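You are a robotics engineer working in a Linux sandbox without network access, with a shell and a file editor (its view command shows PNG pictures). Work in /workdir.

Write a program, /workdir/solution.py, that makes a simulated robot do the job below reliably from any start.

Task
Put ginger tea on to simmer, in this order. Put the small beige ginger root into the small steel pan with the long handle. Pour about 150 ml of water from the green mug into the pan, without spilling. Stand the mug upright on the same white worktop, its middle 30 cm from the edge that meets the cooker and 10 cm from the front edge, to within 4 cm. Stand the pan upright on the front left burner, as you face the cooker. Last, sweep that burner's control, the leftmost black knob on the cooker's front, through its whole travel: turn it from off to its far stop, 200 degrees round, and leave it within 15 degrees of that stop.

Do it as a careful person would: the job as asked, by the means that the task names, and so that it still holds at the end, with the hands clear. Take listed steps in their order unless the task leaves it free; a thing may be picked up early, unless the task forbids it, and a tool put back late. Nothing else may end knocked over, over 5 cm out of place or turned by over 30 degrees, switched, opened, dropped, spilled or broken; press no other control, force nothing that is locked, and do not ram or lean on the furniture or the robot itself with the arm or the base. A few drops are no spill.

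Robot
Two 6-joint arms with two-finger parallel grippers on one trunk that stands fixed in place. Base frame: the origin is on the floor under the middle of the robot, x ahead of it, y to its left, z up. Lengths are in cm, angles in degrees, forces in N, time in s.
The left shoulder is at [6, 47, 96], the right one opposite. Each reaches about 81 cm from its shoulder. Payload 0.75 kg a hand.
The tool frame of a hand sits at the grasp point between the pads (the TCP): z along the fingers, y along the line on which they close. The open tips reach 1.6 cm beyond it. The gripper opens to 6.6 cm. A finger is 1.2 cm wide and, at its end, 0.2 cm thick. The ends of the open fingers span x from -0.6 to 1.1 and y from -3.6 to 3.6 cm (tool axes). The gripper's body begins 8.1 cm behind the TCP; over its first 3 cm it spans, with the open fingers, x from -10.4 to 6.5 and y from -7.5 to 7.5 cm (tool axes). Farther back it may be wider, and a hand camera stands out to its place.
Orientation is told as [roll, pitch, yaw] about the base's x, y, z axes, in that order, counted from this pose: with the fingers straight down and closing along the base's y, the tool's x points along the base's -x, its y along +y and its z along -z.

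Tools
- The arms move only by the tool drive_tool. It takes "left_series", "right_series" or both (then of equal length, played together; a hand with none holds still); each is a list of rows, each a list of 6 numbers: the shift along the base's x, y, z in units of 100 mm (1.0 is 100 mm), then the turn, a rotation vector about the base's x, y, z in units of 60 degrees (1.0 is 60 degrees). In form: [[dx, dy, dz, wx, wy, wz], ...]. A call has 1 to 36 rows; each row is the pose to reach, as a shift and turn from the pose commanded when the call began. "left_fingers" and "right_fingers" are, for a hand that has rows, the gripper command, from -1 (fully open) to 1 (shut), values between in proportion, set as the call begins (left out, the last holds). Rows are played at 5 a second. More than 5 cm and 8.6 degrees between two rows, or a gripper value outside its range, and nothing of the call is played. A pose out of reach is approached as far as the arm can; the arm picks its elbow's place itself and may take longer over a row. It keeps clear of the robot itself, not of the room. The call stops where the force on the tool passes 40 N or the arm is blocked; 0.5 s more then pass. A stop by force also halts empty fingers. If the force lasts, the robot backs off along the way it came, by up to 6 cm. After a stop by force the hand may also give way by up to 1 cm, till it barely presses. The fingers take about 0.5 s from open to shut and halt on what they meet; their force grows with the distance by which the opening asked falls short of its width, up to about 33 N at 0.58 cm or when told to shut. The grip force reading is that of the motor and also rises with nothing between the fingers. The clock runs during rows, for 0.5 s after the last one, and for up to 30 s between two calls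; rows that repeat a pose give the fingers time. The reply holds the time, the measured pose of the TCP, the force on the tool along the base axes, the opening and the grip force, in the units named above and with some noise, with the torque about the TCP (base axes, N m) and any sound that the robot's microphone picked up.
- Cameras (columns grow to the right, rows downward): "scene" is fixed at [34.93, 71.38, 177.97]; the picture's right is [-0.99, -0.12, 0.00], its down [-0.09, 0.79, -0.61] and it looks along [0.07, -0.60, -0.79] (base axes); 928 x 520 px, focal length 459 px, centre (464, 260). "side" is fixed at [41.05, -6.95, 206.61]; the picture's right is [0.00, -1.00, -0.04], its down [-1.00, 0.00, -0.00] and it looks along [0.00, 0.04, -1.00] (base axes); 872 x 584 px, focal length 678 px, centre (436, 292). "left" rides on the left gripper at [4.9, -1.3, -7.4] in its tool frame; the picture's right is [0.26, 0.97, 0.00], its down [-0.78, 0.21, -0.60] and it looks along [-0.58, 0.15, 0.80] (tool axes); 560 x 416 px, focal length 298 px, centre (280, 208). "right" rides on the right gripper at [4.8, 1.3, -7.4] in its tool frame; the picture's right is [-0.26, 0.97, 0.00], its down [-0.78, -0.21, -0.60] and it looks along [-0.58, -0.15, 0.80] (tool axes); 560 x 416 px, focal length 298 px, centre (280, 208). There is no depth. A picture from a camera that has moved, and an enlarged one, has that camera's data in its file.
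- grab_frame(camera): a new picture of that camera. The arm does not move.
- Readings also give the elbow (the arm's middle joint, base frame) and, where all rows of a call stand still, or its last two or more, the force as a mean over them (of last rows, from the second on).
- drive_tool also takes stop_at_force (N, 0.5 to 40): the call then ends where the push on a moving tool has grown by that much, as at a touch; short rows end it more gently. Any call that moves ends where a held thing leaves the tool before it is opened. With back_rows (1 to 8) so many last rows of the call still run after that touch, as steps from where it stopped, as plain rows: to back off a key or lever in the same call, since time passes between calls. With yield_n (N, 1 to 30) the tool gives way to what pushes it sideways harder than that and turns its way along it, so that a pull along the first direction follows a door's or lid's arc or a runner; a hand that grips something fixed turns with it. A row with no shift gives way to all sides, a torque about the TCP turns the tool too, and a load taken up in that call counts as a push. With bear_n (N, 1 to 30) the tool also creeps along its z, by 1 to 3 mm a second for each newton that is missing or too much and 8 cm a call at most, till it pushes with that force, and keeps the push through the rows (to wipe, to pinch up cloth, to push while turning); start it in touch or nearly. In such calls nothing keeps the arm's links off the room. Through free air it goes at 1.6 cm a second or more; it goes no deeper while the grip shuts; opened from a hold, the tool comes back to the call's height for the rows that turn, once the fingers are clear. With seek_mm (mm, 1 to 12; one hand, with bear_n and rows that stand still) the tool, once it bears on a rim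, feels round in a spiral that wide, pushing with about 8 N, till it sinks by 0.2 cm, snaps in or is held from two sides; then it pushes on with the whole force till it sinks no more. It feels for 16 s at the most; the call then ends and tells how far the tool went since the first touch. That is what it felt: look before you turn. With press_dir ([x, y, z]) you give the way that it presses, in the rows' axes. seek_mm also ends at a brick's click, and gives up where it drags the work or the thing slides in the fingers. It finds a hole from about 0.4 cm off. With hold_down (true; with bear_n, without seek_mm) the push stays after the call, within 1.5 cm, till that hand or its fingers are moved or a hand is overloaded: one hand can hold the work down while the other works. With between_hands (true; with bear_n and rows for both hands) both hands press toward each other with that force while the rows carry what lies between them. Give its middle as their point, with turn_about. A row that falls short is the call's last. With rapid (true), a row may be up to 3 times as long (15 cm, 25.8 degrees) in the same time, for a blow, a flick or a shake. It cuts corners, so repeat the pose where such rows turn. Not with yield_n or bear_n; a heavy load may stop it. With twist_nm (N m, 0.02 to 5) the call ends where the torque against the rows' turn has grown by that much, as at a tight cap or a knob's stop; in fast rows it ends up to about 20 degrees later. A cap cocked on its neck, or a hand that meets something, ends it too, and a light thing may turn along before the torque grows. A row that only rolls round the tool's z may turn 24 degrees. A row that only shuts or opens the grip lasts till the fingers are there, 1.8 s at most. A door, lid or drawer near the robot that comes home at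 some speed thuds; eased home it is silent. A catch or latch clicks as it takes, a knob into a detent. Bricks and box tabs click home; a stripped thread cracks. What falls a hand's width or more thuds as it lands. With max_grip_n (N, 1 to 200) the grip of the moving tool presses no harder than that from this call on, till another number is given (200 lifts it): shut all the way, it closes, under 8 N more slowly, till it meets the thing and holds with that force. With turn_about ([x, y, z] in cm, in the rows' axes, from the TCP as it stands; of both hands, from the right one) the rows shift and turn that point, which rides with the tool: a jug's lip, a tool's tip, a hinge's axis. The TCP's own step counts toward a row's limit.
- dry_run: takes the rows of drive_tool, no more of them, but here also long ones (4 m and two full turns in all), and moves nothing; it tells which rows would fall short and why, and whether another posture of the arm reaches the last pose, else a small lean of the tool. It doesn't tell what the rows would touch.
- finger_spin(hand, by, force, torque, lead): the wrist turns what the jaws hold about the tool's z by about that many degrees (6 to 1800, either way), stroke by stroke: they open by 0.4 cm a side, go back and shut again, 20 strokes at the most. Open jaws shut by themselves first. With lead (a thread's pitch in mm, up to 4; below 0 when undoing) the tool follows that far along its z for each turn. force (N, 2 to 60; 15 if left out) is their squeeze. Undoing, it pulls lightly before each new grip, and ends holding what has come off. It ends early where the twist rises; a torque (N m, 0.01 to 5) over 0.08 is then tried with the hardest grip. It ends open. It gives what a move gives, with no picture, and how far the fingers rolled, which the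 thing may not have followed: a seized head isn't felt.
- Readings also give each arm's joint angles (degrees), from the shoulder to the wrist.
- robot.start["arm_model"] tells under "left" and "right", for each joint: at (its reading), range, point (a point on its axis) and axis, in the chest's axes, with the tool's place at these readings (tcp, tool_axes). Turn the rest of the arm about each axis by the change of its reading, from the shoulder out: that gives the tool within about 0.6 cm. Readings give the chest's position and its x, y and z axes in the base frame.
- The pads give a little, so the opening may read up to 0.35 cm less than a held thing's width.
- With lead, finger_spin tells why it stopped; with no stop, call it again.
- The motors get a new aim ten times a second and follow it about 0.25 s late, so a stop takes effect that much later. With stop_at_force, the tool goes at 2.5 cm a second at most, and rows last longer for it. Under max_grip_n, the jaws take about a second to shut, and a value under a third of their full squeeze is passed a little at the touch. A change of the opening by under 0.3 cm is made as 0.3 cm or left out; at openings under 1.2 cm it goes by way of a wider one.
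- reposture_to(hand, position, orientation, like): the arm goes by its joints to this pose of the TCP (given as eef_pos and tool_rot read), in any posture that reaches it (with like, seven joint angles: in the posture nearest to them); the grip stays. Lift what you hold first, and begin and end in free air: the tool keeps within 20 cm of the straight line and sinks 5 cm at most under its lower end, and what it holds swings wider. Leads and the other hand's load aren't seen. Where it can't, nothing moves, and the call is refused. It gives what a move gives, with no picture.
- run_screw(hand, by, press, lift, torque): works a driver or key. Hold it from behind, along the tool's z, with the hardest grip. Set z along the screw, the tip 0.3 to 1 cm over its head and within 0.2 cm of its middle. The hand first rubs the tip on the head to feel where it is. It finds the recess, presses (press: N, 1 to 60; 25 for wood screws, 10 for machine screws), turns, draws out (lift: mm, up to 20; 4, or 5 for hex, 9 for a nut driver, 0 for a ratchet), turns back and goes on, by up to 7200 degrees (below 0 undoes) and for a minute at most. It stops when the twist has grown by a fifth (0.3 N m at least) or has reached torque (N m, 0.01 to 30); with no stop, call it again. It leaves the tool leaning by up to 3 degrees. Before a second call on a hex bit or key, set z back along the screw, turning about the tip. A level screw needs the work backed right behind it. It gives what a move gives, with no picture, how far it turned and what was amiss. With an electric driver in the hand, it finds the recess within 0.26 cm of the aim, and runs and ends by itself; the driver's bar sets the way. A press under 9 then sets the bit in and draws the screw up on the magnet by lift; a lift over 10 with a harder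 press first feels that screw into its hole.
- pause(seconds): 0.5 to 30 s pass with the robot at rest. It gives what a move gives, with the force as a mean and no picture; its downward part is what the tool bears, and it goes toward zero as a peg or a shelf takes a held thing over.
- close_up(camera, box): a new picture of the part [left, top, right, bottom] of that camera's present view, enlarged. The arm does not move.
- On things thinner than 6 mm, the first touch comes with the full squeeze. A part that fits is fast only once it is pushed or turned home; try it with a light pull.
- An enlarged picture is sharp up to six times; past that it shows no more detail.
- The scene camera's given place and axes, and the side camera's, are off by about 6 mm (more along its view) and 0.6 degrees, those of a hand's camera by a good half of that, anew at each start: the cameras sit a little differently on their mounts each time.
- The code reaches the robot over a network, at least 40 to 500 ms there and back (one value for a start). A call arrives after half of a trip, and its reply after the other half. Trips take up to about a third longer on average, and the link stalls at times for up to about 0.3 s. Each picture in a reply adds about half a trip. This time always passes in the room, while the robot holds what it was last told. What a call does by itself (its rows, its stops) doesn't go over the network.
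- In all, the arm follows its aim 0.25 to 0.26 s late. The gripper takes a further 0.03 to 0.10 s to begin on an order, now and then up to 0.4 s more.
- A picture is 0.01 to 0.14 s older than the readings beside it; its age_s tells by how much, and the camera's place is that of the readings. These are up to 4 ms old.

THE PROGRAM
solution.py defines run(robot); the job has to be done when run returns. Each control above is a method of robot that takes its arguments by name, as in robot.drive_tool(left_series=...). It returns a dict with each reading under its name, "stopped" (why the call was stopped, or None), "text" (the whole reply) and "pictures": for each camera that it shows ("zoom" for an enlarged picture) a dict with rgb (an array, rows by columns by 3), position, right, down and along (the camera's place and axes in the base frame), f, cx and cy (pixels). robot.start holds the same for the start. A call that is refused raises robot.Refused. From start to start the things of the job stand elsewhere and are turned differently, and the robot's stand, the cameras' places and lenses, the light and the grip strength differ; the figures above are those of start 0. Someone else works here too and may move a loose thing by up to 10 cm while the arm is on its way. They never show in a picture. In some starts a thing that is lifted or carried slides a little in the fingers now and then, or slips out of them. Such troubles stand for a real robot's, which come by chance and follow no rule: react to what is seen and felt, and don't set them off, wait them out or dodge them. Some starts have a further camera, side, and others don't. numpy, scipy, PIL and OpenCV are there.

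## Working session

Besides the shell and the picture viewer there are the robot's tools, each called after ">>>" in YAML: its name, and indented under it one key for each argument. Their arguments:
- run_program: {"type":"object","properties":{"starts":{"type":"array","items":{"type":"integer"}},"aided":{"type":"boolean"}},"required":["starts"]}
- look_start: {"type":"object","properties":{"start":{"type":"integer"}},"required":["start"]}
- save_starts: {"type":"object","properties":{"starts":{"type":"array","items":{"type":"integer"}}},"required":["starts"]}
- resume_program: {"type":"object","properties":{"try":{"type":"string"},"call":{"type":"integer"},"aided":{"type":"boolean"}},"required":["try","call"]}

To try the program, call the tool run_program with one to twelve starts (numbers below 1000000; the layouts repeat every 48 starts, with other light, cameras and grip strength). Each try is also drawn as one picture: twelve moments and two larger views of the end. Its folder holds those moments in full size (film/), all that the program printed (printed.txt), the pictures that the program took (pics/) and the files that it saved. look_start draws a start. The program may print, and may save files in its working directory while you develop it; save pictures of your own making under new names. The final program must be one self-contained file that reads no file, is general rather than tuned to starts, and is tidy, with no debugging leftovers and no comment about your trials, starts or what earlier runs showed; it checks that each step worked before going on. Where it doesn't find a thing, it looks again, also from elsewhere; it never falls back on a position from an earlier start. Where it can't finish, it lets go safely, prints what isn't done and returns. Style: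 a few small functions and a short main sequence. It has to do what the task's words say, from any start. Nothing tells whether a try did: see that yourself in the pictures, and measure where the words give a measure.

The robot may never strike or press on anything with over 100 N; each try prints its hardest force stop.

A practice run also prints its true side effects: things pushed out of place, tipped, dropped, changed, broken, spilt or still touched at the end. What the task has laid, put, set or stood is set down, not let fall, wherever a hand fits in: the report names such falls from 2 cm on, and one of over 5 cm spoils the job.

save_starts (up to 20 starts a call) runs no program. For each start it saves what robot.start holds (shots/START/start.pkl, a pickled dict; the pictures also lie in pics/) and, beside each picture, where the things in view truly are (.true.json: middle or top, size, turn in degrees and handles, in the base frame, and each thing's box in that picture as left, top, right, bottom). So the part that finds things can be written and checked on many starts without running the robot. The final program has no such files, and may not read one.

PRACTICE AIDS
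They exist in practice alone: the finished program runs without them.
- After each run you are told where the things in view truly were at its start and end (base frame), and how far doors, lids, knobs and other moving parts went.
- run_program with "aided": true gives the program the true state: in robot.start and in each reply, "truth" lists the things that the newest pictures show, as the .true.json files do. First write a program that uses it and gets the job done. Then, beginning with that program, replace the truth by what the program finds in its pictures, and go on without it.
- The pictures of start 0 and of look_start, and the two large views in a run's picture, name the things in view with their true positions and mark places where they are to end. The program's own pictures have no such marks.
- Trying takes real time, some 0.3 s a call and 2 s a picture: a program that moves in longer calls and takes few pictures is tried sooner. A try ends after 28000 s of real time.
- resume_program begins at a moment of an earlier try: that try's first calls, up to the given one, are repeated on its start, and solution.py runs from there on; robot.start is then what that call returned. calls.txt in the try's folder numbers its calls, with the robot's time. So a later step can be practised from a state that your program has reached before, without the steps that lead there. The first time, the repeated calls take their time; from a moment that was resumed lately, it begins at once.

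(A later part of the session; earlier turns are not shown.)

>>> run_program:
  starts: [4,5,7,10,11,12,13,14,15,16,18,47]
  aided: true

```text
start 4: the program ran to its end; ended at 38 s after 26 calls; force stops 0; side effects: mug tipped; spilled 21 ml or g; mug is still touched; something was spilt; picture: runs/071_start4/film.png
truly, at the start (base frame, cm): ginger root middle [35.0, 9.2, 92.4], turned 86.0 degrees; milk pan middle [51.9, 11.9, 96.3], turned -125.0 degrees; mug middle [38.4, 22.9, 96.1], turned 150.0 degrees; left worktop top [44.0, 33.0, 91.4], turned -90.0 degrees; front left ring top [46.5, -16.5, 94.6], turned -90.0 degrees; front left knob middle [26.8, -12.9, 85.3], turned to 0.0 degrees (shut 0.0, open 200.0); burner cap middle [46.5, -57.5, 92.7], turned -90.0 degrees; back right knob middle [26.8, -50.0, 85.3], turned to 0.0 degrees (shut 0.0, open 200.0); front right knob middle [26.8, -61.1, 85.3], turned to 0.0 degrees (shut 0.0, open 200.0); right hob grate middle [58.2, -54.6, 92.7], turned -90.0 degrees; back left knob middle [26.8, -24.0, 85.3], turned to 0.0 degrees (shut 0.0, open 200.0); burner cap middle [46.5, -16.5, 92.7], turned -90.0 degrees; pink gerbera middle [71.2, 8.6, 115.6], turned -90.0 degrees; left hob grate middle [58.2, -19.4, 92.7], turned -90.0 degrees; apple middle [65.5, 25.2, 97.5], turned -104.0 degrees; pink gerbera middle [71.4, 13.8, 115.3], turned -90.0 degrees
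truly, at the end (base frame, cm): ginger root middle [35.0, 9.2, 92.4], turned 86.0 degrees; milk pan middle [51.9, 11.9, 96.3], turned -125.0 degrees; mug middle [35.9, 23.0, 103.6], turned 128.0 degrees; left worktop top [44.0, 33.0, 91.4], turned -90.0 degrees; front left ring top [46.5, -16.5, 94.6], turned -90.0 degrees; front left knob middle [26.8, -12.9, 85.3], turned to 0.0 degrees (shut 0.0, open 200.0); burner cap middle [46.5, -57.5, 92.7], turned -90.0 degrees; back right knob middle [26.8, -50.0, 85.3], turned to 0.0 degrees (shut 0.0, open 200.0); apple middle [65.5, 25.2, 97.5], turned -104.0 degrees; front right knob middle [26.8, -61.1, 85.3], turned to 0.0 degrees (shut 0.0, open 200.0); right hob grate middle [58.2, -54.6, 92.7], turned -90.0 degrees; utensil drawer middle [52.4, 33.4, 77.4], slid to 0.0 (shut 0.0, open 40.0); orange middle [64.9, 39.8, 98.0], turned -54.0 degrees; orange middle [68.3, 32.4, 98.3], turned -51.0 degrees; wide hand towel middle [30.3, 27.4, 69.5], its own corners [[29.3, 37.5, 60.1], [29.5, 18.6, 59.5], [30.4, 18.1, 58.4], [30.9, 36.8, 58.3]], 8% lying open; back left knob middle [26.8, -24.0, 85.3], turned to 0.0 degrees (shut 0.0, open 200.0)
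truly, parts that move: front left knob turns from 0 (shut) to 200 (open) degrees: 0 at the start, 0 to 0 on the way, 0 at the end; back right knob turns from 0 (shut) to 200 (open) degrees: 0 at the start, 0 to 0 on the way, 0 at the end; front right knob turns from 0 (shut) to 200 (open) degrees: 0 at the start, 0 to 0 on the way, 0 at the end; back left knob turns from 0 (shut) to 200 (open) degrees: 0 at the start, 0 to 0 on the way, 0 at the end; utensil drawer slides from 0 (shut) to 400 (open) mm: 0 at the start, 0 to 0 on the way, 0 at the end
back=38                      drag  10 w 0.75/0.68 dip -19 tilt 32 yaw 172 | 0.8(14,155) 3.3(46,128)

start 5: the program ran to its end; ended at 36 s after 22 calls; force stops 0; side effects: mug is still touched; picture: runs/071_start5/film.png
truly, at the start (base frame, cm): ginger root middle [33.6, 6.4, 92.4], turned -105.0 degrees; milk pan middle [51.9, 11.9, 96.3], turned -125.0 degrees; mug middle [38.4, 22.9, 96.1], turned 150.0 degrees; left worktop top [44.0, 33.0, 91.4], turned -90.0 degrees; front left ring top [46.5, -16.5, 94.6], turned -90.0 degrees; front left knob middle [26.8, -12.9, 85.3], turned to 0.0 degrees (shut 0.0, open 200.0); burner cap middle [46.5, -57.5, 92.7], turned -90.0 degrees; back right knob middle [26.8, -50.0, 85.3], turned to 0.0 degrees (shut 0.0, open 200.0); front right knob middle [26.8, -61.1, 85.3], turned to 0.0 degrees (shut 0.0, open 200.0); right hob grate middle [58.2, -54.6, 92.7], turned -90.0 degrees; back left knob middle [26.8, -24.0, 85.3], turned to 0.0 degrees (shut 0.0, open 200.0); pink gerbera middle [71.2, 8.6, 115.6], turned -90.0 degrees; burner cap middle [46.5, -16.5, 92.7], turned -90.0 degrees; pink gerbera middle [71.4, 13.8, 115.3], turned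 -90.0 degrees; apple middle [65.5, 25.2, 97.5], turned -104.0 degrees; left hob grate middle [58.2, -19.4, 92.7], turned -90.0 degrees
truly, at the end (base frame, cm): ginger root middle [33.6, 6.4, 92.4], turned -105.0 degrees; milk pan middle [51.9, 11.9, 96.3], turned -125.0 degrees; mug middle [37.7, 23.7, 105.4], turned 146.0 degrees; left worktop top [44.0, 33.0, 91.4], turned -90.0 degrees; front left ring top [46.5, -16.5, 94.6], turned -90.0 degrees; front left knob middle [26.8, -12.9, 85.3], turned to 0.0 degrees (shut 0.0, open 200.0); burner cap middle [46.5, -57.5, 92.7], turned -90.0 degrees; back right knob middle [26.8, -50.0, 85.3], turned to 0.0 degrees (shut 0.0, open 200.0); apple middle [65.5, 25.2, 97.5], turned -104.0 degrees; front right knob middle [26.8, -61.1, 85.3], turned to 0.0 degrees (shut 0.0, open 200.0); right hob grate middle [58.2, -54.6, 92.7], turned -90.0 degrees; utensil drawer middle [52.4, 33.4, 77.4], slid to 0.0 (shut 0.0, open 40.0); orange middle [64.9, 39.8, 98.0], turned -54.0 degrees; orange middle [68.3, 32.4, 98.3], turned -51.0 degrees; wide hand towel middle [30.3, 27.4, 69.5], its own corners [[29.3, 37.5, 60.1], [29.5, 18.6, 59.5], [30.4, 18.1, 58.4], [30.9, 36.8, 58.3]], 8% lying open; back left knob middle [26.8, -24.0, 85.3], turned to 0.0 degrees (shut 0.0, open 200.0)
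truly, parts that move: front left knob turns from 0 (shut) to 200 (open) degrees: 0 at the start, 0 to 0 on the way, 0 at the end; back right knob turns from 0 (shut) to 200 (open) degrees: 0 at the start, 0 to 0 on the way, 0 at the end; front right knob turns from 0 (shut) to 200 (open) degrees: 0 at the start, 0 to 0 on the way, 0 at the end; back left knob turns from 0 (shut) to 200 (open) degrees: 0 at the start, 0 to 0 on the way, 0 at the end; utensil drawer slides from 0 (shut) to 400 (open) mm: 0 at the start, 0 to 0 on the way, 0 at the end
back=38                      drag   4 w 0.74/0.63 dip -19 tilt 30 yaw 170 | 0.2(4,160) 1.0(12,146)

start 7: the program ran to its end; ended at 42 s after 26 calls; force stops 0; side effects: mug tipped; spilled 36 ml or g; mug is still touched; something was spilt; picture: runs/071_start7/film.png
truly, at the start (base frame, cm): ginger root middle [34.1, 10.7, 92.4], turned -99.0 degrees; milk pan middle [51.9, 11.9, 96.3], turned -125.0 degrees; mug middle [38.4, 22.9, 96.1], turned 150.0 degrees; left worktop top [44.0, 33.0, 91.4], turned -90.0 degrees; front left ring top [46.5, -16.5, 94.6], turned -90.0 degrees; front left knob middle [26.8, -12.9, 85.3], turned to 0.0 degrees (shut 0.0, open 200.0); burner cap middle [46.5, -57.5, 92.7], turned -90.0 degrees; back right knob middle [26.8, -50.0, 85.3], turned to 0.0 degrees (shut 0.0, open 200.0); front right knob middle [26.8, -61.1, 85.3], turned to 0.0 degrees (shut 0.0, open 200.0); right hob grate middle [58.2, -54.6, 92.7], turned -90.0 degrees; back left knob middle [26.8, -24.0, 85.3], turned to 0.0 degrees (shut 0.0, open 200.0); burner cap middle [46.5, -16.5, 92.7], turned -90.0 degrees; pink gerbera middle [71.2, 8.6, 115.6], turned -90.0 degrees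; left hob grate middle [58.2, -19.4, 92.7], turned -90.0 degrees; apple middle [65.5, 25.2, 97.5], turned -104.0 degrees; pink gerbera middle [71.4, 13.8, 115.3], turned -90.0 degrees
truly, at the end (base frame, cm): ginger root middle [34.2, 10.8, 92.4], turned -99.0 degrees; milk pan middle [51.9, 11.9, 96.3], turned -125.0 degrees; mug middle [35.8, 21.5, 103.9], turned 123.0 degrees; left worktop top [44.0, 33.0, 91.4], turned -90.0 degrees; front left ring top [46.5, -16.5, 94.6], turned -90.0 degrees; front left knob middle [26.8, -12.9, 85.3], turned to 0.0 degrees (shut 0.0, open 200.0); burner cap middle [46.5, -57.5, 92.7], turned -90.0 degrees; back right knob middle [26.8, -50.0, 85.3], turned to 0.0 degrees (shut 0.0, open 200.0); apple middle [65.5, 25.2, 97.5], turned -104.0 degrees; front right knob middle [26.8, -61.1, 85.3], turned to 0.0 degrees (shut 0.0, open 200.0); right hob grate middle [58.2, -54.6, 92.7], turned -90.0 degrees; utensil drawer middle [52.4, 33.4, 77.4], slid to 0.0 (shut 0.0, open 40.0); orange middle [64.9, 39.8, 98.0], turned -54.0 degrees; orange middle [68.3, 32.4, 98.3], turned -51.0 degrees; back left knob middle [26.8, -24.0, 85.3], turned to 0.0 degrees (shut 0.0, open 200.0); wide hand towel middle [30.3, 27.4, 69.5], its own corners [[29.3, 37.5, 60.1], [29.5, 18.6, 59.5], [30.4, 18.1, 58.4], [30.9, 36.8, 58.3]], 8% lying open
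truly, parts that move: front left knob turns from 0 (shut) to 200 (open) degrees: 0 at the start, 0 to 0 on the way, 0 at the end; back right knob turns from 0 (shut) to 200 (open) degrees: 0 at the start, 0 to 0 on the way, 0 at the end; front right knob turns from 0 (shut) to 200 (open) degrees: 0 at the start, 0 to 0 on the way, 0 at the end; back left knob turns from 0 (shut) to 200 (open) degrees: 0 at the start, 0 to 0 on the way, 0 at the end; utensil drawer slides from 0 (shut) to 400 (open) mm: 0 at the start, 0 to 0 on the way, 0 at the end
back=30 away=12              drag   9 w 0.71/0.64 dip -9 tilt 25 yaw 175 | 0.9(30,157) 3.4(49,123)

start 10: the program ran to its end; ended at 28 s after 21 calls; force stops 0; side effects: mug is still touched; picture: runs/071_start10/film.png
truly, at the start (base frame, cm): ginger root middle [34.8, 7.3, 92.4], turned 84.0 degrees; milk pan middle [51.9, 11.9, 96.3], turned -125.0 degrees; mug middle [38.4, 22.9, 96.1], turned 150.0 degrees; left worktop top [44.0, 33.0, 91.4], turned -90.0 degrees; front left ring top [46.5, -16.5, 94.6], turned -90.0 degrees; front left knob middle [26.8, -12.9, 85.3], turned to 0.0 degrees (shut 0.0, open 200.0); burner cap middle [46.5, -57.5, 92.7], turned -90.0 degrees; back right knob middle [26.8, -50.0, 85.3], turned to 0.0 degrees (shut 0.0, open 200.0); front right knob middle [26.8, -61.1, 85.3], turned to 0.0 degrees (shut 0.0, open 200.0); right hob grate middle [58.2, -54.6, 92.7], turned -90.0 degrees; back left knob middle [26.8, -24.0, 85.3], turned to 0.0 degrees (shut 0.0, open 200.0); burner cap middle [46.5, -16.5, 92.7], turned -90.0 degrees; pink gerbera middle [71.2, 8.6, 115.6], turned -90.0 degrees; left hob grate middle [58.2, -19.4, 92.7], turned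 -90.0 degrees; apple middle [65.5, 25.2, 97.5], turned -104.0 degrees; pink gerbera middle [71.4, 13.8, 115.3], turned -90.0 degrees
truly, at the end (base frame, cm): ginger root middle [34.8, 7.3, 92.4], turned 84.0 degrees; milk pan middle [51.9, 11.9, 96.3], turned -125.0 degrees; mug middle [38.1, 22.6, 105.1], turned 147.0 degrees; left worktop top [44.0, 33.0, 91.4], turned -90.0 degrees; front left ring top [46.5, -16.5, 94.6], turned -90.0 degrees; front left knob middle [26.8, -12.9, 85.3], turned to 0.0 degrees (shut 0.0, open 200.0); burner cap middle [46.5, -57.5, 92.7], turned -90.0 degrees; back right knob middle [26.8, -50.0, 85.3], turned to 0.0 degrees (shut 0.0, open 200.0); apple middle [65.5, 25.2, 97.5], turned -104.0 degrees; front right knob middle [26.8, -61.1, 85.3], turned to 0.0 degrees (shut 0.0, open 200.0); right hob grate middle [58.2, -54.6, 92.7], turned -90.0 degrees; utensil drawer middle [52.4, 33.4, 77.4], slid to 0.0 (shut 0.0, open 40.0); orange middle [64.9, 39.8, 98.0], turned -54.0 degrees; orange middle [68.3, 32.4, 98.3], turned -51.0 degrees; wide hand towel middle [30.3, 27.4, 69.5], its own corners [[29.3, 37.5, 60.1], [29.5, 18.6, 59.5], [30.4, 18.1, 58.4], [30.9, 36.8, 58.3]], 8% lying open; back left knob middle [26.8, -24.0, 85.3], turned to 0.0 degrees (shut 0.0, open 200.0)
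truly, parts that move: front left knob turns from 0 (shut) to 200 (open) degrees: 0 at the start, 0 to 0 on the way, 0 at the end; back right knob turns from 0 (shut) to 200 (open) degrees: 0 at the start, 0 to 0 on the way, 0 at the end; front right knob turns from 0 (shut) to 200 (open) degrees: 0 at the start, 0 to 0 on the way, 0 at the end; back left knob turns from 0 (shut) to 200 (open) degrees: 0 at the start, 0 to 0 on the way, 0 at the end; utensil drawer slides from 0 (shut) to 400 (open) mm: 0 at the start, 0 to 0 on the way, 0 at the end
depth=3.1                    drag   6 w 0.76/0.50 dip -18 tilt 29 yaw 165 | 0.4(10,156) 1.0(16,147)

start 11: the program ran to its end; ended at 34 s after 23 calls; force stops 0; side effects: mug is still touched; something was spilt; picture: runs/071_start11/film.png
truly, at the start (base frame, cm): ginger root middle [34.2, 7.7, 92.4], turned -93.0 degrees; milk pan middle [51.9, 11.9, 96.3], turned -125.0 degrees; mug middle [38.4, 22.9, 96.1], turned 150.0 degrees; left worktop top [44.0, 33.0, 91.4], turned -90.0 degrees; front left ring top [46.5, -16.5, 94.6], turned -90.0 degrees; front left knob middle [26.8, -12.9, 85.3], turned to 0.0 degrees (shut 0.0, open 200.0); burner cap middle [46.5, -57.5, 92.7], turned -90.0 degrees; back right knob middle [26.8, -50.0, 85.3], turned to 0.0 degrees (shut 0.0, open 200.0); front right knob middle [26.8, -61.1, 85.3], turned to 0.0 degrees (shut 0.0, open 200.0); right hob grate middle [58.2, -54.6, 92.7], turned -90.0 degrees; back left knob middle [26.8, -24.0, 85.3], turned to 0.0 degrees (shut 0.0, open 200.0); pink gerbera middle [71.2, 8.6, 115.6], turned -90.0 degrees; pink gerbera middle [71.4, 13.8, 115.3], turned -90.0 degrees; burner cap middle [46.5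, -16.5, 92.7], turned -90.0 degrees; apple middle [65.5, 25.2, 97.5], turned -104.0 degrees; left hob grate middle [58.2, -19.4, 92.7], turned -90.0 degrees
truly, at the end (base frame, cm): ginger root middle [34.2, 7.7, 92.4], turned -93.0 degrees; milk pan middle [51.9, 11.9, 96.3], turned -125.0 degrees; mug middle [38.4, 22.9, 105.3], turned 147.0 degrees; left worktop top [44.0, 33.0, 91.4], turned -90.0 degrees; front left ring top [46.5, -16.5, 94.6], turned -90.0 degrees; front left knob middle [26.8, -12.9, 85.3], turned to 0.0 degrees (shut 0.0, open 200.0); burner cap middle [46.5, -57.5, 92.7], turned -90.0 degrees; back right knob middle [26.8, -50.0, 85.3], turned to 0.0 degrees (shut 0.0, open 200.0); apple middle [65.5, 25.2, 97.5], turned -104.0 degrees; front right knob middle [26.8, -61.1, 85.3], turned to 0.0 degrees (shut 0.0, open 200.0); utensil drawer middle [52.4, 33.4, 77.4], slid to 0.0 (shut 0.0, open 40.0); orange middle [64.9, 39.8, 98.0], turned -54.0 degrees; right hob grate middle [58.2, -54.6, 92.7], turned -90.0 degrees; orange middle [68.3, 32.4, 98.3], turned -51.0 degrees; wide hand towel middle [30.3, 27.4, 69.5], its own corners [[29.3, 37.5, 60.1], [29.5, 18.6, 59.5], [30.4, 18.1, 58.4], [30.9, 36.8, 58.3]], 8% lying open; back left knob middle [26.8, -24.0, 85.3], turned to 0.0 degrees (shut 0.0, open 200.0)
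truly, parts that move: front left knob turns from 0 (shut) to 200 (open) degrees: 0 at the start, 0 to 0 on the way, 0 at the end; back right knob turns from 0 (shut) to 200 (open) degrees: 0 at the start, 0 to 0 on the way, 0 at the end; front right knob turns from 0 (shut) to 200 (open) degrees: 0 at the start, 0 to 0 on the way, 0 at the end; back left knob turns from 0 (shut) to 200 (open) degrees: 0 at the start, 0 to 0 on the way, 0 at the end; utensil drawer slides from 0 (shut) to 400 (open) mm: 0 at the start, 0 to 0 on the way, 0 at the end
roll=26 z=4.4                drag   1 w 0.61/0.53 dip -21 tilt 36 yaw 166 | 0.6(6,156) 1.6(26,147)

start 12: the program ran to its end; ended at 38 s after 30 calls; force stops 0; side effects: spilled 6 ml or g; mug is still touched; something was spilt; picture: runs/071_start12/film.png
truly, at the start (base frame, cm): ginger root middle [33.8, 6.8, 92.4], turned 82.0 degrees; milk pan middle [51.9, 11.9, 96.3], turned -125.0 degrees; mug middle [38.4, 22.9, 96.1], turned 150.0 degrees; left worktop top [44.0, 33.0, 91.4], turned -90.0 degrees; front left ring top [46.5, -16.5, 94.6], turned -90.0 degrees; front left knob middle [26.8, -12.9, 85.3], turned to 0.0 degrees (shut 0.0, open 200.0); burner cap middle [46.5, -57.5, 92.7], turned -90.0 degrees; back right knob middle [26.8, -50.0, 85.3], turned to 0.0 degrees (shut 0.0, open 200.0); front right knob middle [26.8, -61.1, 85.3], turned to 0.0 degrees (shut 0.0, open 200.0); right hob grate middle [58.2, -54.6, 92.7], turned -90.0 degrees; back left knob middle [26.8, -24.0, 85.3], turned to 0.0 degrees (shut 0.0, open 200.0); burner cap middle [46.5, -16.5, 92.7], turned -90.0 degrees; left hob grate middle [58.2, -19.4, 92.7], turned -90.0 degrees; pink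 gerbera middle [71.2, 8.6, 115.6], turned -90.0 degrees; apple middle [65.5, 25.2, 97.5], turned -104.0 degrees
truly, at the end (base frame, cm): ginger root middle [33.8, 6.8, 92.4], turned 82.0 degrees; milk pan middle [51.9, 11.9, 96.3], turned -125.0 degrees; mug middle [39.0, 24.9, 106.9], turned 169.0 degrees; left worktop top [44.0, 33.0, 91.4], turned -90.0 degrees; front left ring top [46.5, -16.5, 94.6], turned -90.0 degrees; front left knob middle [26.8, -12.9, 85.3], turned to 0.0 degrees (shut 0.0, open 200.0); burner cap middle [46.5, -57.5, 92.7], turned -90.0 degrees; back right knob middle [26.8, -50.0, 85.3], turned to 0.0 degrees (shut 0.0, open 200.0); apple middle [65.5, 25.2, 97.5], turned -104.0 degrees; front right knob middle [26.8, -61.1, 85.3], turned to 0.0 degrees (shut 0.0, open 200.0); orange middle [64.9, 39.8, 98.0], turned -54.0 degrees; utensil drawer middle [52.4, 33.4, 77.4], slid to 0.0 (shut 0.0, open 40.0); orange middle [68.3, 32.4, 98.3], turned -51.0 degrees; right hob grate middle [58.2, -54.6, 92.7], turned -90.0 degrees; wide hand towel middle [30.3, 27.4, 69.5], its own corners [[29.3, 37.5, 60.1], [29.5, 18.6, 59.5], [30.4, 18.1, 58.4], [30.9, 36.8, 58.3]], 8% lying open; back left knob middle [26.8, -24.0, 85.3], turned to 0.0 degrees (shut 0.0, open 200.0)
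truly, parts that move: front left knob turns from 0 (shut) to 200 (open) degrees: 0 at the start, 0 to 0 on the way, 0 at the end; back right knob turns from 0 (shut) to 200 (open) degrees: 0 at the start, 0 to 0 on the way, 0 at the end; front right knob turns from 0 (shut) to 200 (open) degrees: 0 at the start, 0 to 0 on the way, 0 at the end; back left knob turns from 0 (shut) to 200 (open) degrees: 0 at the start, 0 to 0 on the way, 0 at the end; utensil drawer slides from 0 (shut) to 400 (open) mm: 0 at the start, 0 to 0 on the way, 0 at the end
roll=35 z=4.1 r=6.8          drag  24 w 0.77/0.75 dip -23 tilt 38 yaw 180 | 0.2(17,175) 0.6(6,169)

start 13: the program ran to its end; ended at 34 s after 25 calls; force stops 0; side effects: spilled 14 ml or g; mug is still touched; something was spilt; picture: runs/071_start13/film.png
truly, at the start (base frame, cm): ginger root middle [32.7, 5.7, 92.4], turned -99.0 degrees; milk pan middle [51.9, 11.9, 96.3], turned -125.0 degrees; mug middle [38.4, 22.9, 96.1], turned 150.0 degrees; left worktop top [44.0, 33.0, 91.4], turned -90.0 degrees; front left ring top [46.5, -16.5, 94.6], turned -90.0 degrees; front left knob middle [26.8, -12.9, 85.3], turned to 0.0 degrees (shut 0.0, open 200.0); burner cap middle [46.5, -57.5, 92.7], turned -90.0 degrees; back right knob middle [26.8, -50.0, 85.3], turned to 0.0 degrees (shut 0.0, open 200.0); front right knob middle [26.8, -61.1, 85.3], turned to 0.0 degrees (shut 0.0, open 200.0); right hob grate middle [58.2, -54.6, 92.7], turned -90.0 degrees; back left knob middle [26.8, -24.0, 85.3], turned to 0.0 degrees (shut 0.0, open 200.0); pink gerbera middle [71.2, 8.6, 115.6], turned -90.0 degrees; burner cap middle [46.5, -16.5, 92.7], turned -90.0 degrees; pink gerbera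 middle [71.4, 13.8, 115.3], turned -90.0 degrees; apple middle [65.5, 25.2, 97.5], turned -104.0 degrees; left hob grate middle [58.2, -19.4, 92.7], turned -90.0 degrees
truly, at the end (base frame, cm): ginger root middle [32.7, 5.7, 92.4], turned -99.0 degrees; milk pan middle [51.9, 11.9, 96.3], turned -125.0 degrees; mug middle [37.8, 22.8, 105.5], turned 145.0 degrees; left worktop top [44.0, 33.0, 91.4], turned -90.0 degrees; front left ring top [46.5, -16.5, 94.6], turned -90.0 degrees; front left knob middle [26.8, -12.9, 85.3], turned to 0.0 degrees (shut 0.0, open 200.0); burner cap middle [46.5, -57.5, 92.7], turned -90.0 degrees; back right knob middle [26.8, -50.0, 85.3], turned to 0.0 degrees (shut 0.0, open 200.0); apple middle [65.5, 25.2, 97.5], turned -104.0 degrees; front right knob middle [26.8, -61.1, 85.3], turned to 0.0 degrees (shut 0.0, open 200.0); right hob grate middle [58.2, -54.6, 92.7], turned -90.0 degrees; orange middle [64.9, 39.8, 98.0], turned -54.0 degrees; utensil drawer middle [52.4, 33.4, 77.4], slid to 0.0 (shut 0.0, open 40.0); orange middle [68.3, 32.4, 98.3], turned -51.0 degrees; back left knob middle [26.8, -24.0, 85.3], turned to 0.0 degrees (shut 0.0, open 200.0); wide hand towel middle [30.3, 27.4, 69.5], its own corners [[29.3, 37.5, 60.1], [29.5, 18.6, 59.5], [30.4, 18.1, 58.4], [30.9, 36.8, 58.3]], 8% lying open
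truly, parts that move: front left knob turns from 0 (shut) to 200 (open) degrees: 0 at the start, 0 to 0 on the way, 0 at the end; back right knob turns from 0 (shut) to 200 (open) degrees: 0 at the start, 0 to 0 on the way, 0 at the end; front right knob turns from 0 (shut) to 200 (open) degrees: 0 at the start, 0 to 0 on the way, 0 at the end; back left knob turns from 0 (shut) to 200 (open) degrees: 0 at the start, 0 to 0 on the way, 0 at the end; utensil drawer slides from 0 (shut) to 400 (open) mm: 0 at the start, 0 to 0 on the way, 0 at the end
roll=8                       drag   6 w 0.92/0.68 dip -15 tilt 31 yaw 168 | 0.1(13,163) 1.1(28,145)

start 14: the program ran to its end; ended at 31 s after 24 calls; force stops 0; side effects: mug is still touched; something was spilt; picture: runs/071_start14/film.png
truly, at the start (base frame, cm): ginger root middle [34.3, 7.7, 92.4], turned 72.0 degrees; milk pan middle [51.9, 11.9, 96.3], turned -125.0 degrees; mug middle [38.4, 22.9, 96.1], turned 150.0 degrees; left worktop top [44.0, 33.0, 91.4], turned -90.0 degrees; front left ring top [46.5, -16.5, 94.6], turned -90.0 degrees; front left knob middle [26.8, -12.9, 85.3], turned to 0.0 degrees (shut 0.0, open 200.0); burner cap middle [46.5, -57.5, 92.7], turned -90.0 degrees; back right knob middle [26.8, -50.0, 85.3], turned to 0.0 degrees (shut 0.0, open 200.0); front right knob middle [26.8, -61.1, 85.3], turned to 0.0 degrees (shut 0.0, open 200.0); right hob grate middle [58.2, -54.6, 92.7], turned -90.0 degrees; back left knob middle [26.8, -24.0, 85.3], turned to 0.0 degrees (shut 0.0, open 200.0); pink gerbera middle [71.2, 8.6, 115.6], turned -90.0 degrees; burner cap middle [46.5, -16.5, 92.7], turned -90.0 degrees; pink gerbera middle [71.4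, 13.8, 115.3], turned -90.0 degrees; apple middle [65.5, 25.2, 97.5], turned -104.0 degrees; left hob grate middle [58.2, -19.4, 92.7], turned -90.0 degrees
truly, at the end (base frame, cm): ginger root middle [34.3, 7.7, 92.4], turned 72.0 degrees; milk pan middle [51.9, 11.9, 96.3], turned -125.0 degrees; mug middle [37.1, 21.7, 105.7], turned 149.0 degrees; left worktop top [44.0, 33.0, 91.4], turned -90.0 degrees; front left ring top [46.5, -16.5, 94.6], turned -90.0 degrees; front left knob middle [26.8, -12.9, 85.3], turned to 0.0 degrees (shut 0.0, open 200.0); burner cap middle [46.5, -57.5, 92.7], turned -90.0 degrees; back right knob middle [26.8, -50.0, 85.3], turned to 0.0 degrees (shut 0.0, open 200.0); front right knob middle [26.8, -61.1, 85.3], turned to 0.0 degrees (shut 0.0, open 200.0); apple middle [65.5, 25.2, 97.5], turned -104.0 degrees; right hob grate middle [58.2, -54.6, 92.7], turned -90.0 degrees; utensil drawer middle [52.4, 33.4, 77.4], slid to 0.0 (shut 0.0, open 40.0); orange middle [64.9, 39.8, 98.0], turned -54.0 degrees; wide hand towel middle [30.3, 27.4, 69.5], its own corners [[29.3, 37.5, 60.1], [29.5, 18.6, 59.5], [30.4, 18.1, 58.4], [30.9, 36.8, 58.3]], 8% lying open; orange middle [68.3, 32.4, 98.3], turned -51.0 degrees; back left knob middle [26.8, -24.0, 85.3], turned to 0.0 degrees (shut 0.0, open 200.0)
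truly, parts that move: front left knob turns from 0 (shut) to 200 (open) degrees: 0 at the start, 0 to 0 on the way, 0 at the end; back right knob turns from 0 (shut) to 200 (open) degrees: 0 at the start, 0 to 0 on the way, 0 at the end; front right knob turns from 0 (shut) to 200 (open) degrees: 0 at the start, 0 to 0 on the way, 0 at the end; back left knob turns from 0 (shut) to 200 (open) degrees: 0 at the start, 0 to 0 on the way, 0 at the end; utensil drawer slides from 0 (shut) to 400 (open) mm: 0 at the start, 0 to 0 on the way, 0 at the end
obl=-4                       drag   9 w 0.76/0.64 dip -16 tilt 37 yaw 157 | 0.3(20,151) 0.2(12,149)

start 15: the program ran to its end; ended at 32 s after 24 calls; force stops 0; side effects: mug is still touched; picture: runs/071_start15/film.png
truly, at the start (base frame, cm): ginger root middle [34.8, 8.1, 92.4], turned 94.0 degrees; milk pan middle [51.9, 11.9, 96.3], turned -125.0 degrees; mug middle [38.4, 22.9, 96.1], turned 150.0 degrees; left worktop top [44.0, 33.0, 91.4], turned -90.0 degrees; front left ring top [46.5, -16.5, 94.6], turned -90.0 degrees; front left knob middle [26.8, -12.9, 85.3], turned to 0.0 degrees (shut 0.0, open 200.0); burner cap middle [46.5, -57.5, 92.7], turned -90.0 degrees; back right knob middle [26.8, -50.0, 85.3], turned to 0.0 degrees (shut 0.0, open 200.0); front right knob middle [26.8, -61.1, 85.3], turned to 0.0 degrees (shut 0.0, open 200.0); right hob grate middle [58.2, -54.6, 92.7], turned -90.0 degrees; back left knob middle [26.8, -24.0, 85.3], turned to 0.0 degrees (shut 0.0, open 200.0); burner cap middle [46.5, -16.5, 92.7], turned -90.0 degrees; pink gerbera middle [71.2, 8.6, 115.6], turned -90.0 degrees; apple middle [65.5, 25.2, 97.5], turned -104.0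 degrees; pink gerbera middle [71.4, 13.8, 115.3], turned -90.0 degrees; left hob grate middle [58.2, -19.4, 92.7], turned -90.0 degrees
truly, at the end (base frame, cm): ginger root middle [34.8, 8.1, 92.4], turned 94.0 degrees; milk pan middle [51.9, 11.9, 96.3], turned -125.0 degrees; mug middle [39.0, 23.9, 106.1], turned 163.0 degrees; left worktop top [44.0, 33.0, 91.4], turned -90.0 degrees; front left ring top [46.5, -16.5, 94.6], turned -90.0 degrees; front left knob middle [26.8, -12.9, 85.3], turned to 0.0 degrees (shut 0.0, open 200.0); burner cap middle [46.5, -57.5, 92.7], turned -90.0 degrees; back right knob middle [26.8, -50.0, 85.3], turned to 0.0 degrees (shut 0.0, open 200.0); apple middle [65.5, 25.2, 97.5], turned -104.0 degrees; front right knob middle [26.8, -61.1, 85.3], turned to 0.0 degrees (shut 0.0, open 200.0); right hob grate middle [58.2, -54.6, 92.7], turned -90.0 degrees; orange middle [64.9, 39.8, 98.0], turned -54.0 degrees; utensil drawer middle [52.4, 33.4, 77.4], slid to 0.0 (shut 0.0, open 40.0); orange middle [68.3, 32.4, 98.3], turned -51.0 degrees; wide hand towel middle [30.3, 27.4, 69.5], its own corners [[29.3, 37.5, 60.1], [29.5, 18.6, 59.5], [30.4, 18.1, 58.4], [30.9, 36.8, 58.3]], 8% lying open; back left knob middle [26.8, -24.0, 85.3], turned to 0.0 degrees (shut 0.0, open 200.0)
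truly, parts that move: front left knob turns from 0 (shut) to 200 (open) degrees: 0 at the start, 0 to 0 on the way, 0 at the end; back right knob turns from 0 (shut) to 200 (open) degrees: 0 at the start, 0 to 0 on the way, 0 at the end; front right knob turns from 0 (shut) to 200 (open) degrees: 0 at the start, 0 to 0 on the way, 0 at the end; back left knob turns from 0 (shut) to 200 (open) degrees: 0 at the start, 0 to 0 on the way, 0 at the end; utensil drawer slides from 0 (shut) to 400 (open) mm: 0 at the start, 0 to 0 on the way, 0 at the end
obl=18                       drag   2 w 0.73/0.49 dip -21 tilt 26 yaw 173 | 0.1(15,169) 0.3(9,163)

start 16: the program ran to its end; ended at 29 s after 23 calls; force stops 0; side effects: mug tipped; spilled 22 ml or g; mug is still touched; something was spilt; picture: runs/071_start16/film.png
truly, at the start (base frame, cm): ginger root middle [33.4, 5.7, 92.4], turned -65.0 degrees; milk pan middle [51.9, 11.9, 96.3], turned -125.0 degrees; mug middle [38.4, 22.9, 96.1], turned 150.0 degrees; left worktop top [44.0, 33.0, 91.4], turned -90.0 degrees; front left ring top [46.5, -16.5, 94.6], turned -90.0 degrees; front left knob middle [26.8, -12.9, 85.3], turned to 0.0 degrees (shut 0.0, open 200.0); burner cap middle [46.5, -57.5, 92.7], turned -90.0 degrees; back right knob middle [26.8, -50.0, 85.3], turned to 0.0 degrees (shut 0.0, open 200.0); front right knob middle [26.8, -61.1, 85.3], turned to 0.0 degrees (shut 0.0, open 200.0); right hob grate middle [58.2, -54.6, 92.7], turned -90.0 degrees; back left knob middle [26.8, -24.0, 85.3], turned to 0.0 degrees (shut 0.0, open 200.0); burner cap middle [46.5, -16.5, 92.7], turned -90.0 degrees; pink gerbera middle [71.2, 8.6, 115.6], turned -90.0 degrees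; left hob grate middle [58.2, -19.4, 92.7], turned -90.0 degrees; apple middle [65.5, 25.2, 97.5], turned -104.0 degrees; pink gerbera middle [71.4, 13.8, 115.3], turned -90.0 degrees
truly, at the end (base frame, cm): ginger root middle [33.4, 5.7, 92.4], turned -65.0 degrees; milk pan middle [51.9, 11.9, 96.3], turned -125.0 degrees; mug middle [36.2, 22.9, 103.7], turned 130.0 degrees; left worktop top [44.0, 33.0, 91.4], turned -90.0 degrees; front left ring top [46.5, -16.5, 94.6], turned -90.0 degrees; front left knob middle [26.8, -12.9, 85.3], turned to 0.0 degrees (shut 0.0, open 200.0); burner cap middle [46.5, -57.5, 92.7], turned -90.0 degrees; back right knob middle [26.8, -50.0, 85.3], turned to 0.0 degrees (shut 0.0, open 200.0); apple middle [65.5, 25.2, 97.5], turned -104.0 degrees; front right knob middle [26.8, -61.1, 85.3], turned to 0.0 degrees (shut 0.0, open 200.0); right hob grate middle [58.2, -54.6, 92.7], turned -90.0 degrees; utensil drawer middle [52.4, 33.4, 77.4], slid to 0.0 (shut 0.0, open 40.0); orange middle [64.9, 39.8, 98.0], turned -54.0 degrees; orange middle [68.3, 32.4, 98.3], turned -51.0 degrees; wide hand towel middle [30.3, 27.4, 69.5], its own corners [[29.3, 37.5, 60.1], [29.5, 18.6, 59.5], [30.4, 18.1, 58.4], [30.9, 36.8, 58.3]], 8% lying open; back left knob middle [26.8, -24.0, 85.3], turned to 0.0 degrees (shut 0.0, open 200.0)
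truly, parts that move: front left knob turns from 0 (shut) to 200 (open) degrees: 0 at the start, 0 to 0 on the way, 0 at the end; back right knob turns from 0 (shut) to 200 (open) degrees: 0 at the start, 0 to 0 on the way, 0 at the end; front right knob turns from 0 (shut) to 200 (open) degrees: 0 at the start, 0 to 0 on the way, 0 at the end; back left knob turns from 0 (shut) to 200 (open) degrees: 0 at the start, 0 to 0 on the way, 0 at the end; utensil drawer slides from 0 (shut) to 400 (open) mm: 0 at the start, 0 to 0 on the way, 0 at the end
z=5.5                        drag   8 w 0.78/0.50 dip -19 tilt 11 yaw 170 | 0.9(15,155) 3.4(45,130)

start 18: the program ran to its end; ended at 40 s after 24 calls; force stops 0; side effects: mug tipped; spilled 26 ml or g; mug is still touched; something was spilt; picture: runs/071_start18/film.png
truly, at the start (base frame, cm): ginger root middle [33.8, 8.0, 92.4], turned 116.0 degrees; milk pan middle [51.9, 11.9, 96.3], turned -125.0 degrees; mug middle [38.4, 22.9, 96.1], turned 150.0 degrees; left worktop top [44.0, 33.0, 91.4], turned -90.0 degrees; front left ring top [46.5, -16.5, 94.6], turned -90.0 degrees; front left knob middle [26.8, -12.9, 85.3], turned to 0.0 degrees (shut 0.0, open 200.0); burner cap middle [46.5, -57.5, 92.7], turned -90.0 degrees; back right knob middle [26.8, -50.0, 85.3], turned to 0.0 degrees (shut 0.0, open 200.0); front right knob middle [26.8, -61.1, 85.3], turned to 0.0 degrees (shut 0.0, open 200.0); right hob grate middle [58.2, -54.6, 92.7], turned -90.0 degrees; back left knob middle [26.8, -24.0, 85.3], turned to 0.0 degrees (shut 0.0, open 200.0); burner cap middle [46.5, -16.5, 92.7], turned -90.0 degrees; pink gerbera middle [71.2, 8.6, 115.6], turned -90.0 degrees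; apple middle [65.5, 25.2, 97.5], turned -104.0 degrees; pink gerbera middle [71.4, 13.8, 115.3], turned -90.0 degrees; left hob grate middle [58.2, -19.4, 92.7], turned -90.0 degrees
truly, at the end (base frame, cm): ginger root middle [33.8, 8.0, 92.4], turned 116.0 degrees; milk pan middle [51.9, 11.9, 96.3], turned -125.0 degrees; mug middle [36.8, 22.5, 105.2], turned 134.0 degrees; left worktop top [44.0, 33.0, 91.4], turned -90.0 degrees; front left ring top [46.5, -16.5, 94.6], turned -90.0 degrees; front left knob middle [26.8, -12.9, 85.3], turned to 0.0 degrees (shut 0.0, open 200.0); burner cap middle [46.5, -57.5, 92.7], turned -90.0 degrees; back right knob middle [26.8, -50.0, 85.3], turned to 0.0 degrees (shut 0.0, open 200.0); apple middle [65.5, 25.2, 97.5], turned -104.0 degrees; front right knob middle [26.8, -61.1, 85.3], turned to 0.0 degrees (shut 0.0, open 200.0); right hob grate middle [58.2, -54.6, 92.7], turned -90.0 degrees; orange middle [64.9, 39.8, 98.0], turned -54.0 degrees; utensil drawer middle [52.4, 33.4, 77.4], slid to 0.0 (shut 0.0, open 40.0); orange middle [68.3, 32.4, 98.3], turned -51.0 degrees; back left knob middle [26.8, -24.0, 85.3], turned to 0.0 degrees (shut 0.0, open 200.0); wide hand towel middle [30.3, 27.4, 69.5], its own corners [[29.3, 37.5, 60.1], [29.5, 18.6, 59.5], [30.4, 18.1, 58.4], [30.9, 36.8, 58.3]], 8% lying open
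truly, parts that move: front left knob turns from 0 (shut) to 200 (open) degrees: 0 at the start, 0 to 0 on the way, 0 at the end; back right knob turns from 0 (shut) to 200 (open) degrees: 0 at the start, 0 to 0 on the way, 0 at the end; front right knob turns from 0 (shut) to 200 (open) degrees: 0 at the start, 0 to 0 on the way, 0 at the end; back left knob turns from 0 (shut) to 200 (open) degrees: 0 at the start, 0 to 0 on the way, 0 at the end; utensil drawer slides from 0 (shut) to 400 (open) mm: 0 at the start, 0 to 0 on the way, 0 at the end
away=-12                     drag   6 w 0.73/0.55 dip -18 tilt 13 yaw 170 | 1.2(20,153) 3.7(47,134)

start 47: the program ran to its end; ended at 34 s after 24 calls; force stops 0; side effects: spilled 21 ml or g; mug is still touched; something was spilt; picture: runs/071_start47/film.png
truly, at the start (base frame, cm): ginger root middle [33.9, 7.7, 92.4], turned -114.0 degrees; milk pan middle [51.9, 11.9, 96.3], turned -125.0 degrees; mug middle [38.4, 22.9, 96.1], turned 150.0 degrees; left worktop top [44.0, 33.0, 91.4], turned -90.0 degrees; front left ring top [46.5, -16.5, 94.6], turned -90.0 degrees; front left knob middle [26.8, -12.9, 85.3], turned to 0.0 degrees (shut 0.0, open 200.0); burner cap middle [46.5, -57.5, 92.7], turned -90.0 degrees; back right knob middle [26.8, -50.0, 85.3], turned to 0.0 degrees (shut 0.0, open 200.0); front right knob middle [26.8, -61.1, 85.3], turned to 0.0 degrees (shut 0.0, open 200.0); right hob grate middle [58.2, -54.6, 92.7], turned -90.0 degrees; back left knob middle [26.8, -24.0, 85.3], turned to 0.0 degrees (shut 0.0, open 200.0); burner cap middle [46.5, -16.5, 92.7], turned -90.0 degrees; pink gerbera middle [71.2, 8.6, 115.6], turned -90.0 degrees; left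 hob grate middle [58.2, -19.4, 92.7], turned -90.0 degrees; apple middle [65.5, 25.2, 97.5], turned -104.0 degrees; pink gerbera middle [71.4, 13.8, 115.3], turned -90.0 degrees
truly, at the end (base frame, cm): ginger root middle [33.9, 7.7, 92.4], turned -114.0 degrees; milk pan middle [51.9, 11.9, 96.3], turned -125.0 degrees; mug middle [38.2, 22.0, 104.4], turned 163.0 degrees; left worktop top [44.0, 33.0, 91.4], turned -90.0 degrees; front left ring top [46.5, -16.5, 94.6], turned -90.0 degrees; front left knob middle [26.8, -12.9, 85.3], turned to 0.0 degrees (shut 0.0, open 200.0); burner cap middle [46.5, -57.5, 92.7], turned -90.0 degrees; back right knob middle [26.8, -50.0, 85.3], turned to 0.0 degrees (shut 0.0, open 200.0); apple middle [65.5, 25.2, 97.5], turned -104.0 degrees; front right knob middle [26.8, -61.1, 85.3], turned to 0.0 degrees (shut 0.0, open 200.0); utensil drawer middle [52.4, 33.4, 77.4], slid to 0.0 (shut 0.0, open 40.0); right hob grate middle [58.2, -54.6, 92.7], turned -90.0 degrees; orange middle [64.9, 39.8, 98.0], turned -54.0 degrees; orange middle [68.3, 32.4, 98.3], turned -51.0 degrees; wide hand towel middle [30.3, 27.4, 69.5], its own corners [[29.3, 37.5, 60.1], [29.5, 18.6, 59.5], [30.4, 18.1, 58.4], [30.9, 36.8, 58.3]], 8% lying open; back left knob middle [26.8, -24.0, 85.3], turned to 0.0 degrees (shut 0.0, open 200.0)
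truly, parts that move: front left knob turns from 0 (shut) to 200 (open) degrees: 0 at the start, 0 to 0 on the way, 0 at the end; back right knob turns from 0 (shut) to 200 (open) degrees: 0 at the start, 0 to 0 on the way, 0 at the end; front right knob turns from 0 (shut) to 200 (open) degrees: 0 at the start, 0 to 0 on the way, 0 at the end; back left knob turns from 0 (shut) to 200 (open) degrees: 0 at the start, 0 to 0 on the way, 0 at the end; utensil drawer slides from 0 (shut) to 400 (open) mm: 0 at the start, 0 to 0 on the way, 0 at the end
back=10 away=22              drag  10 w 0.74/0.67 dip 9 tilt 28 yaw 174 | 0.9(31,163) 1.2(31,163)
```

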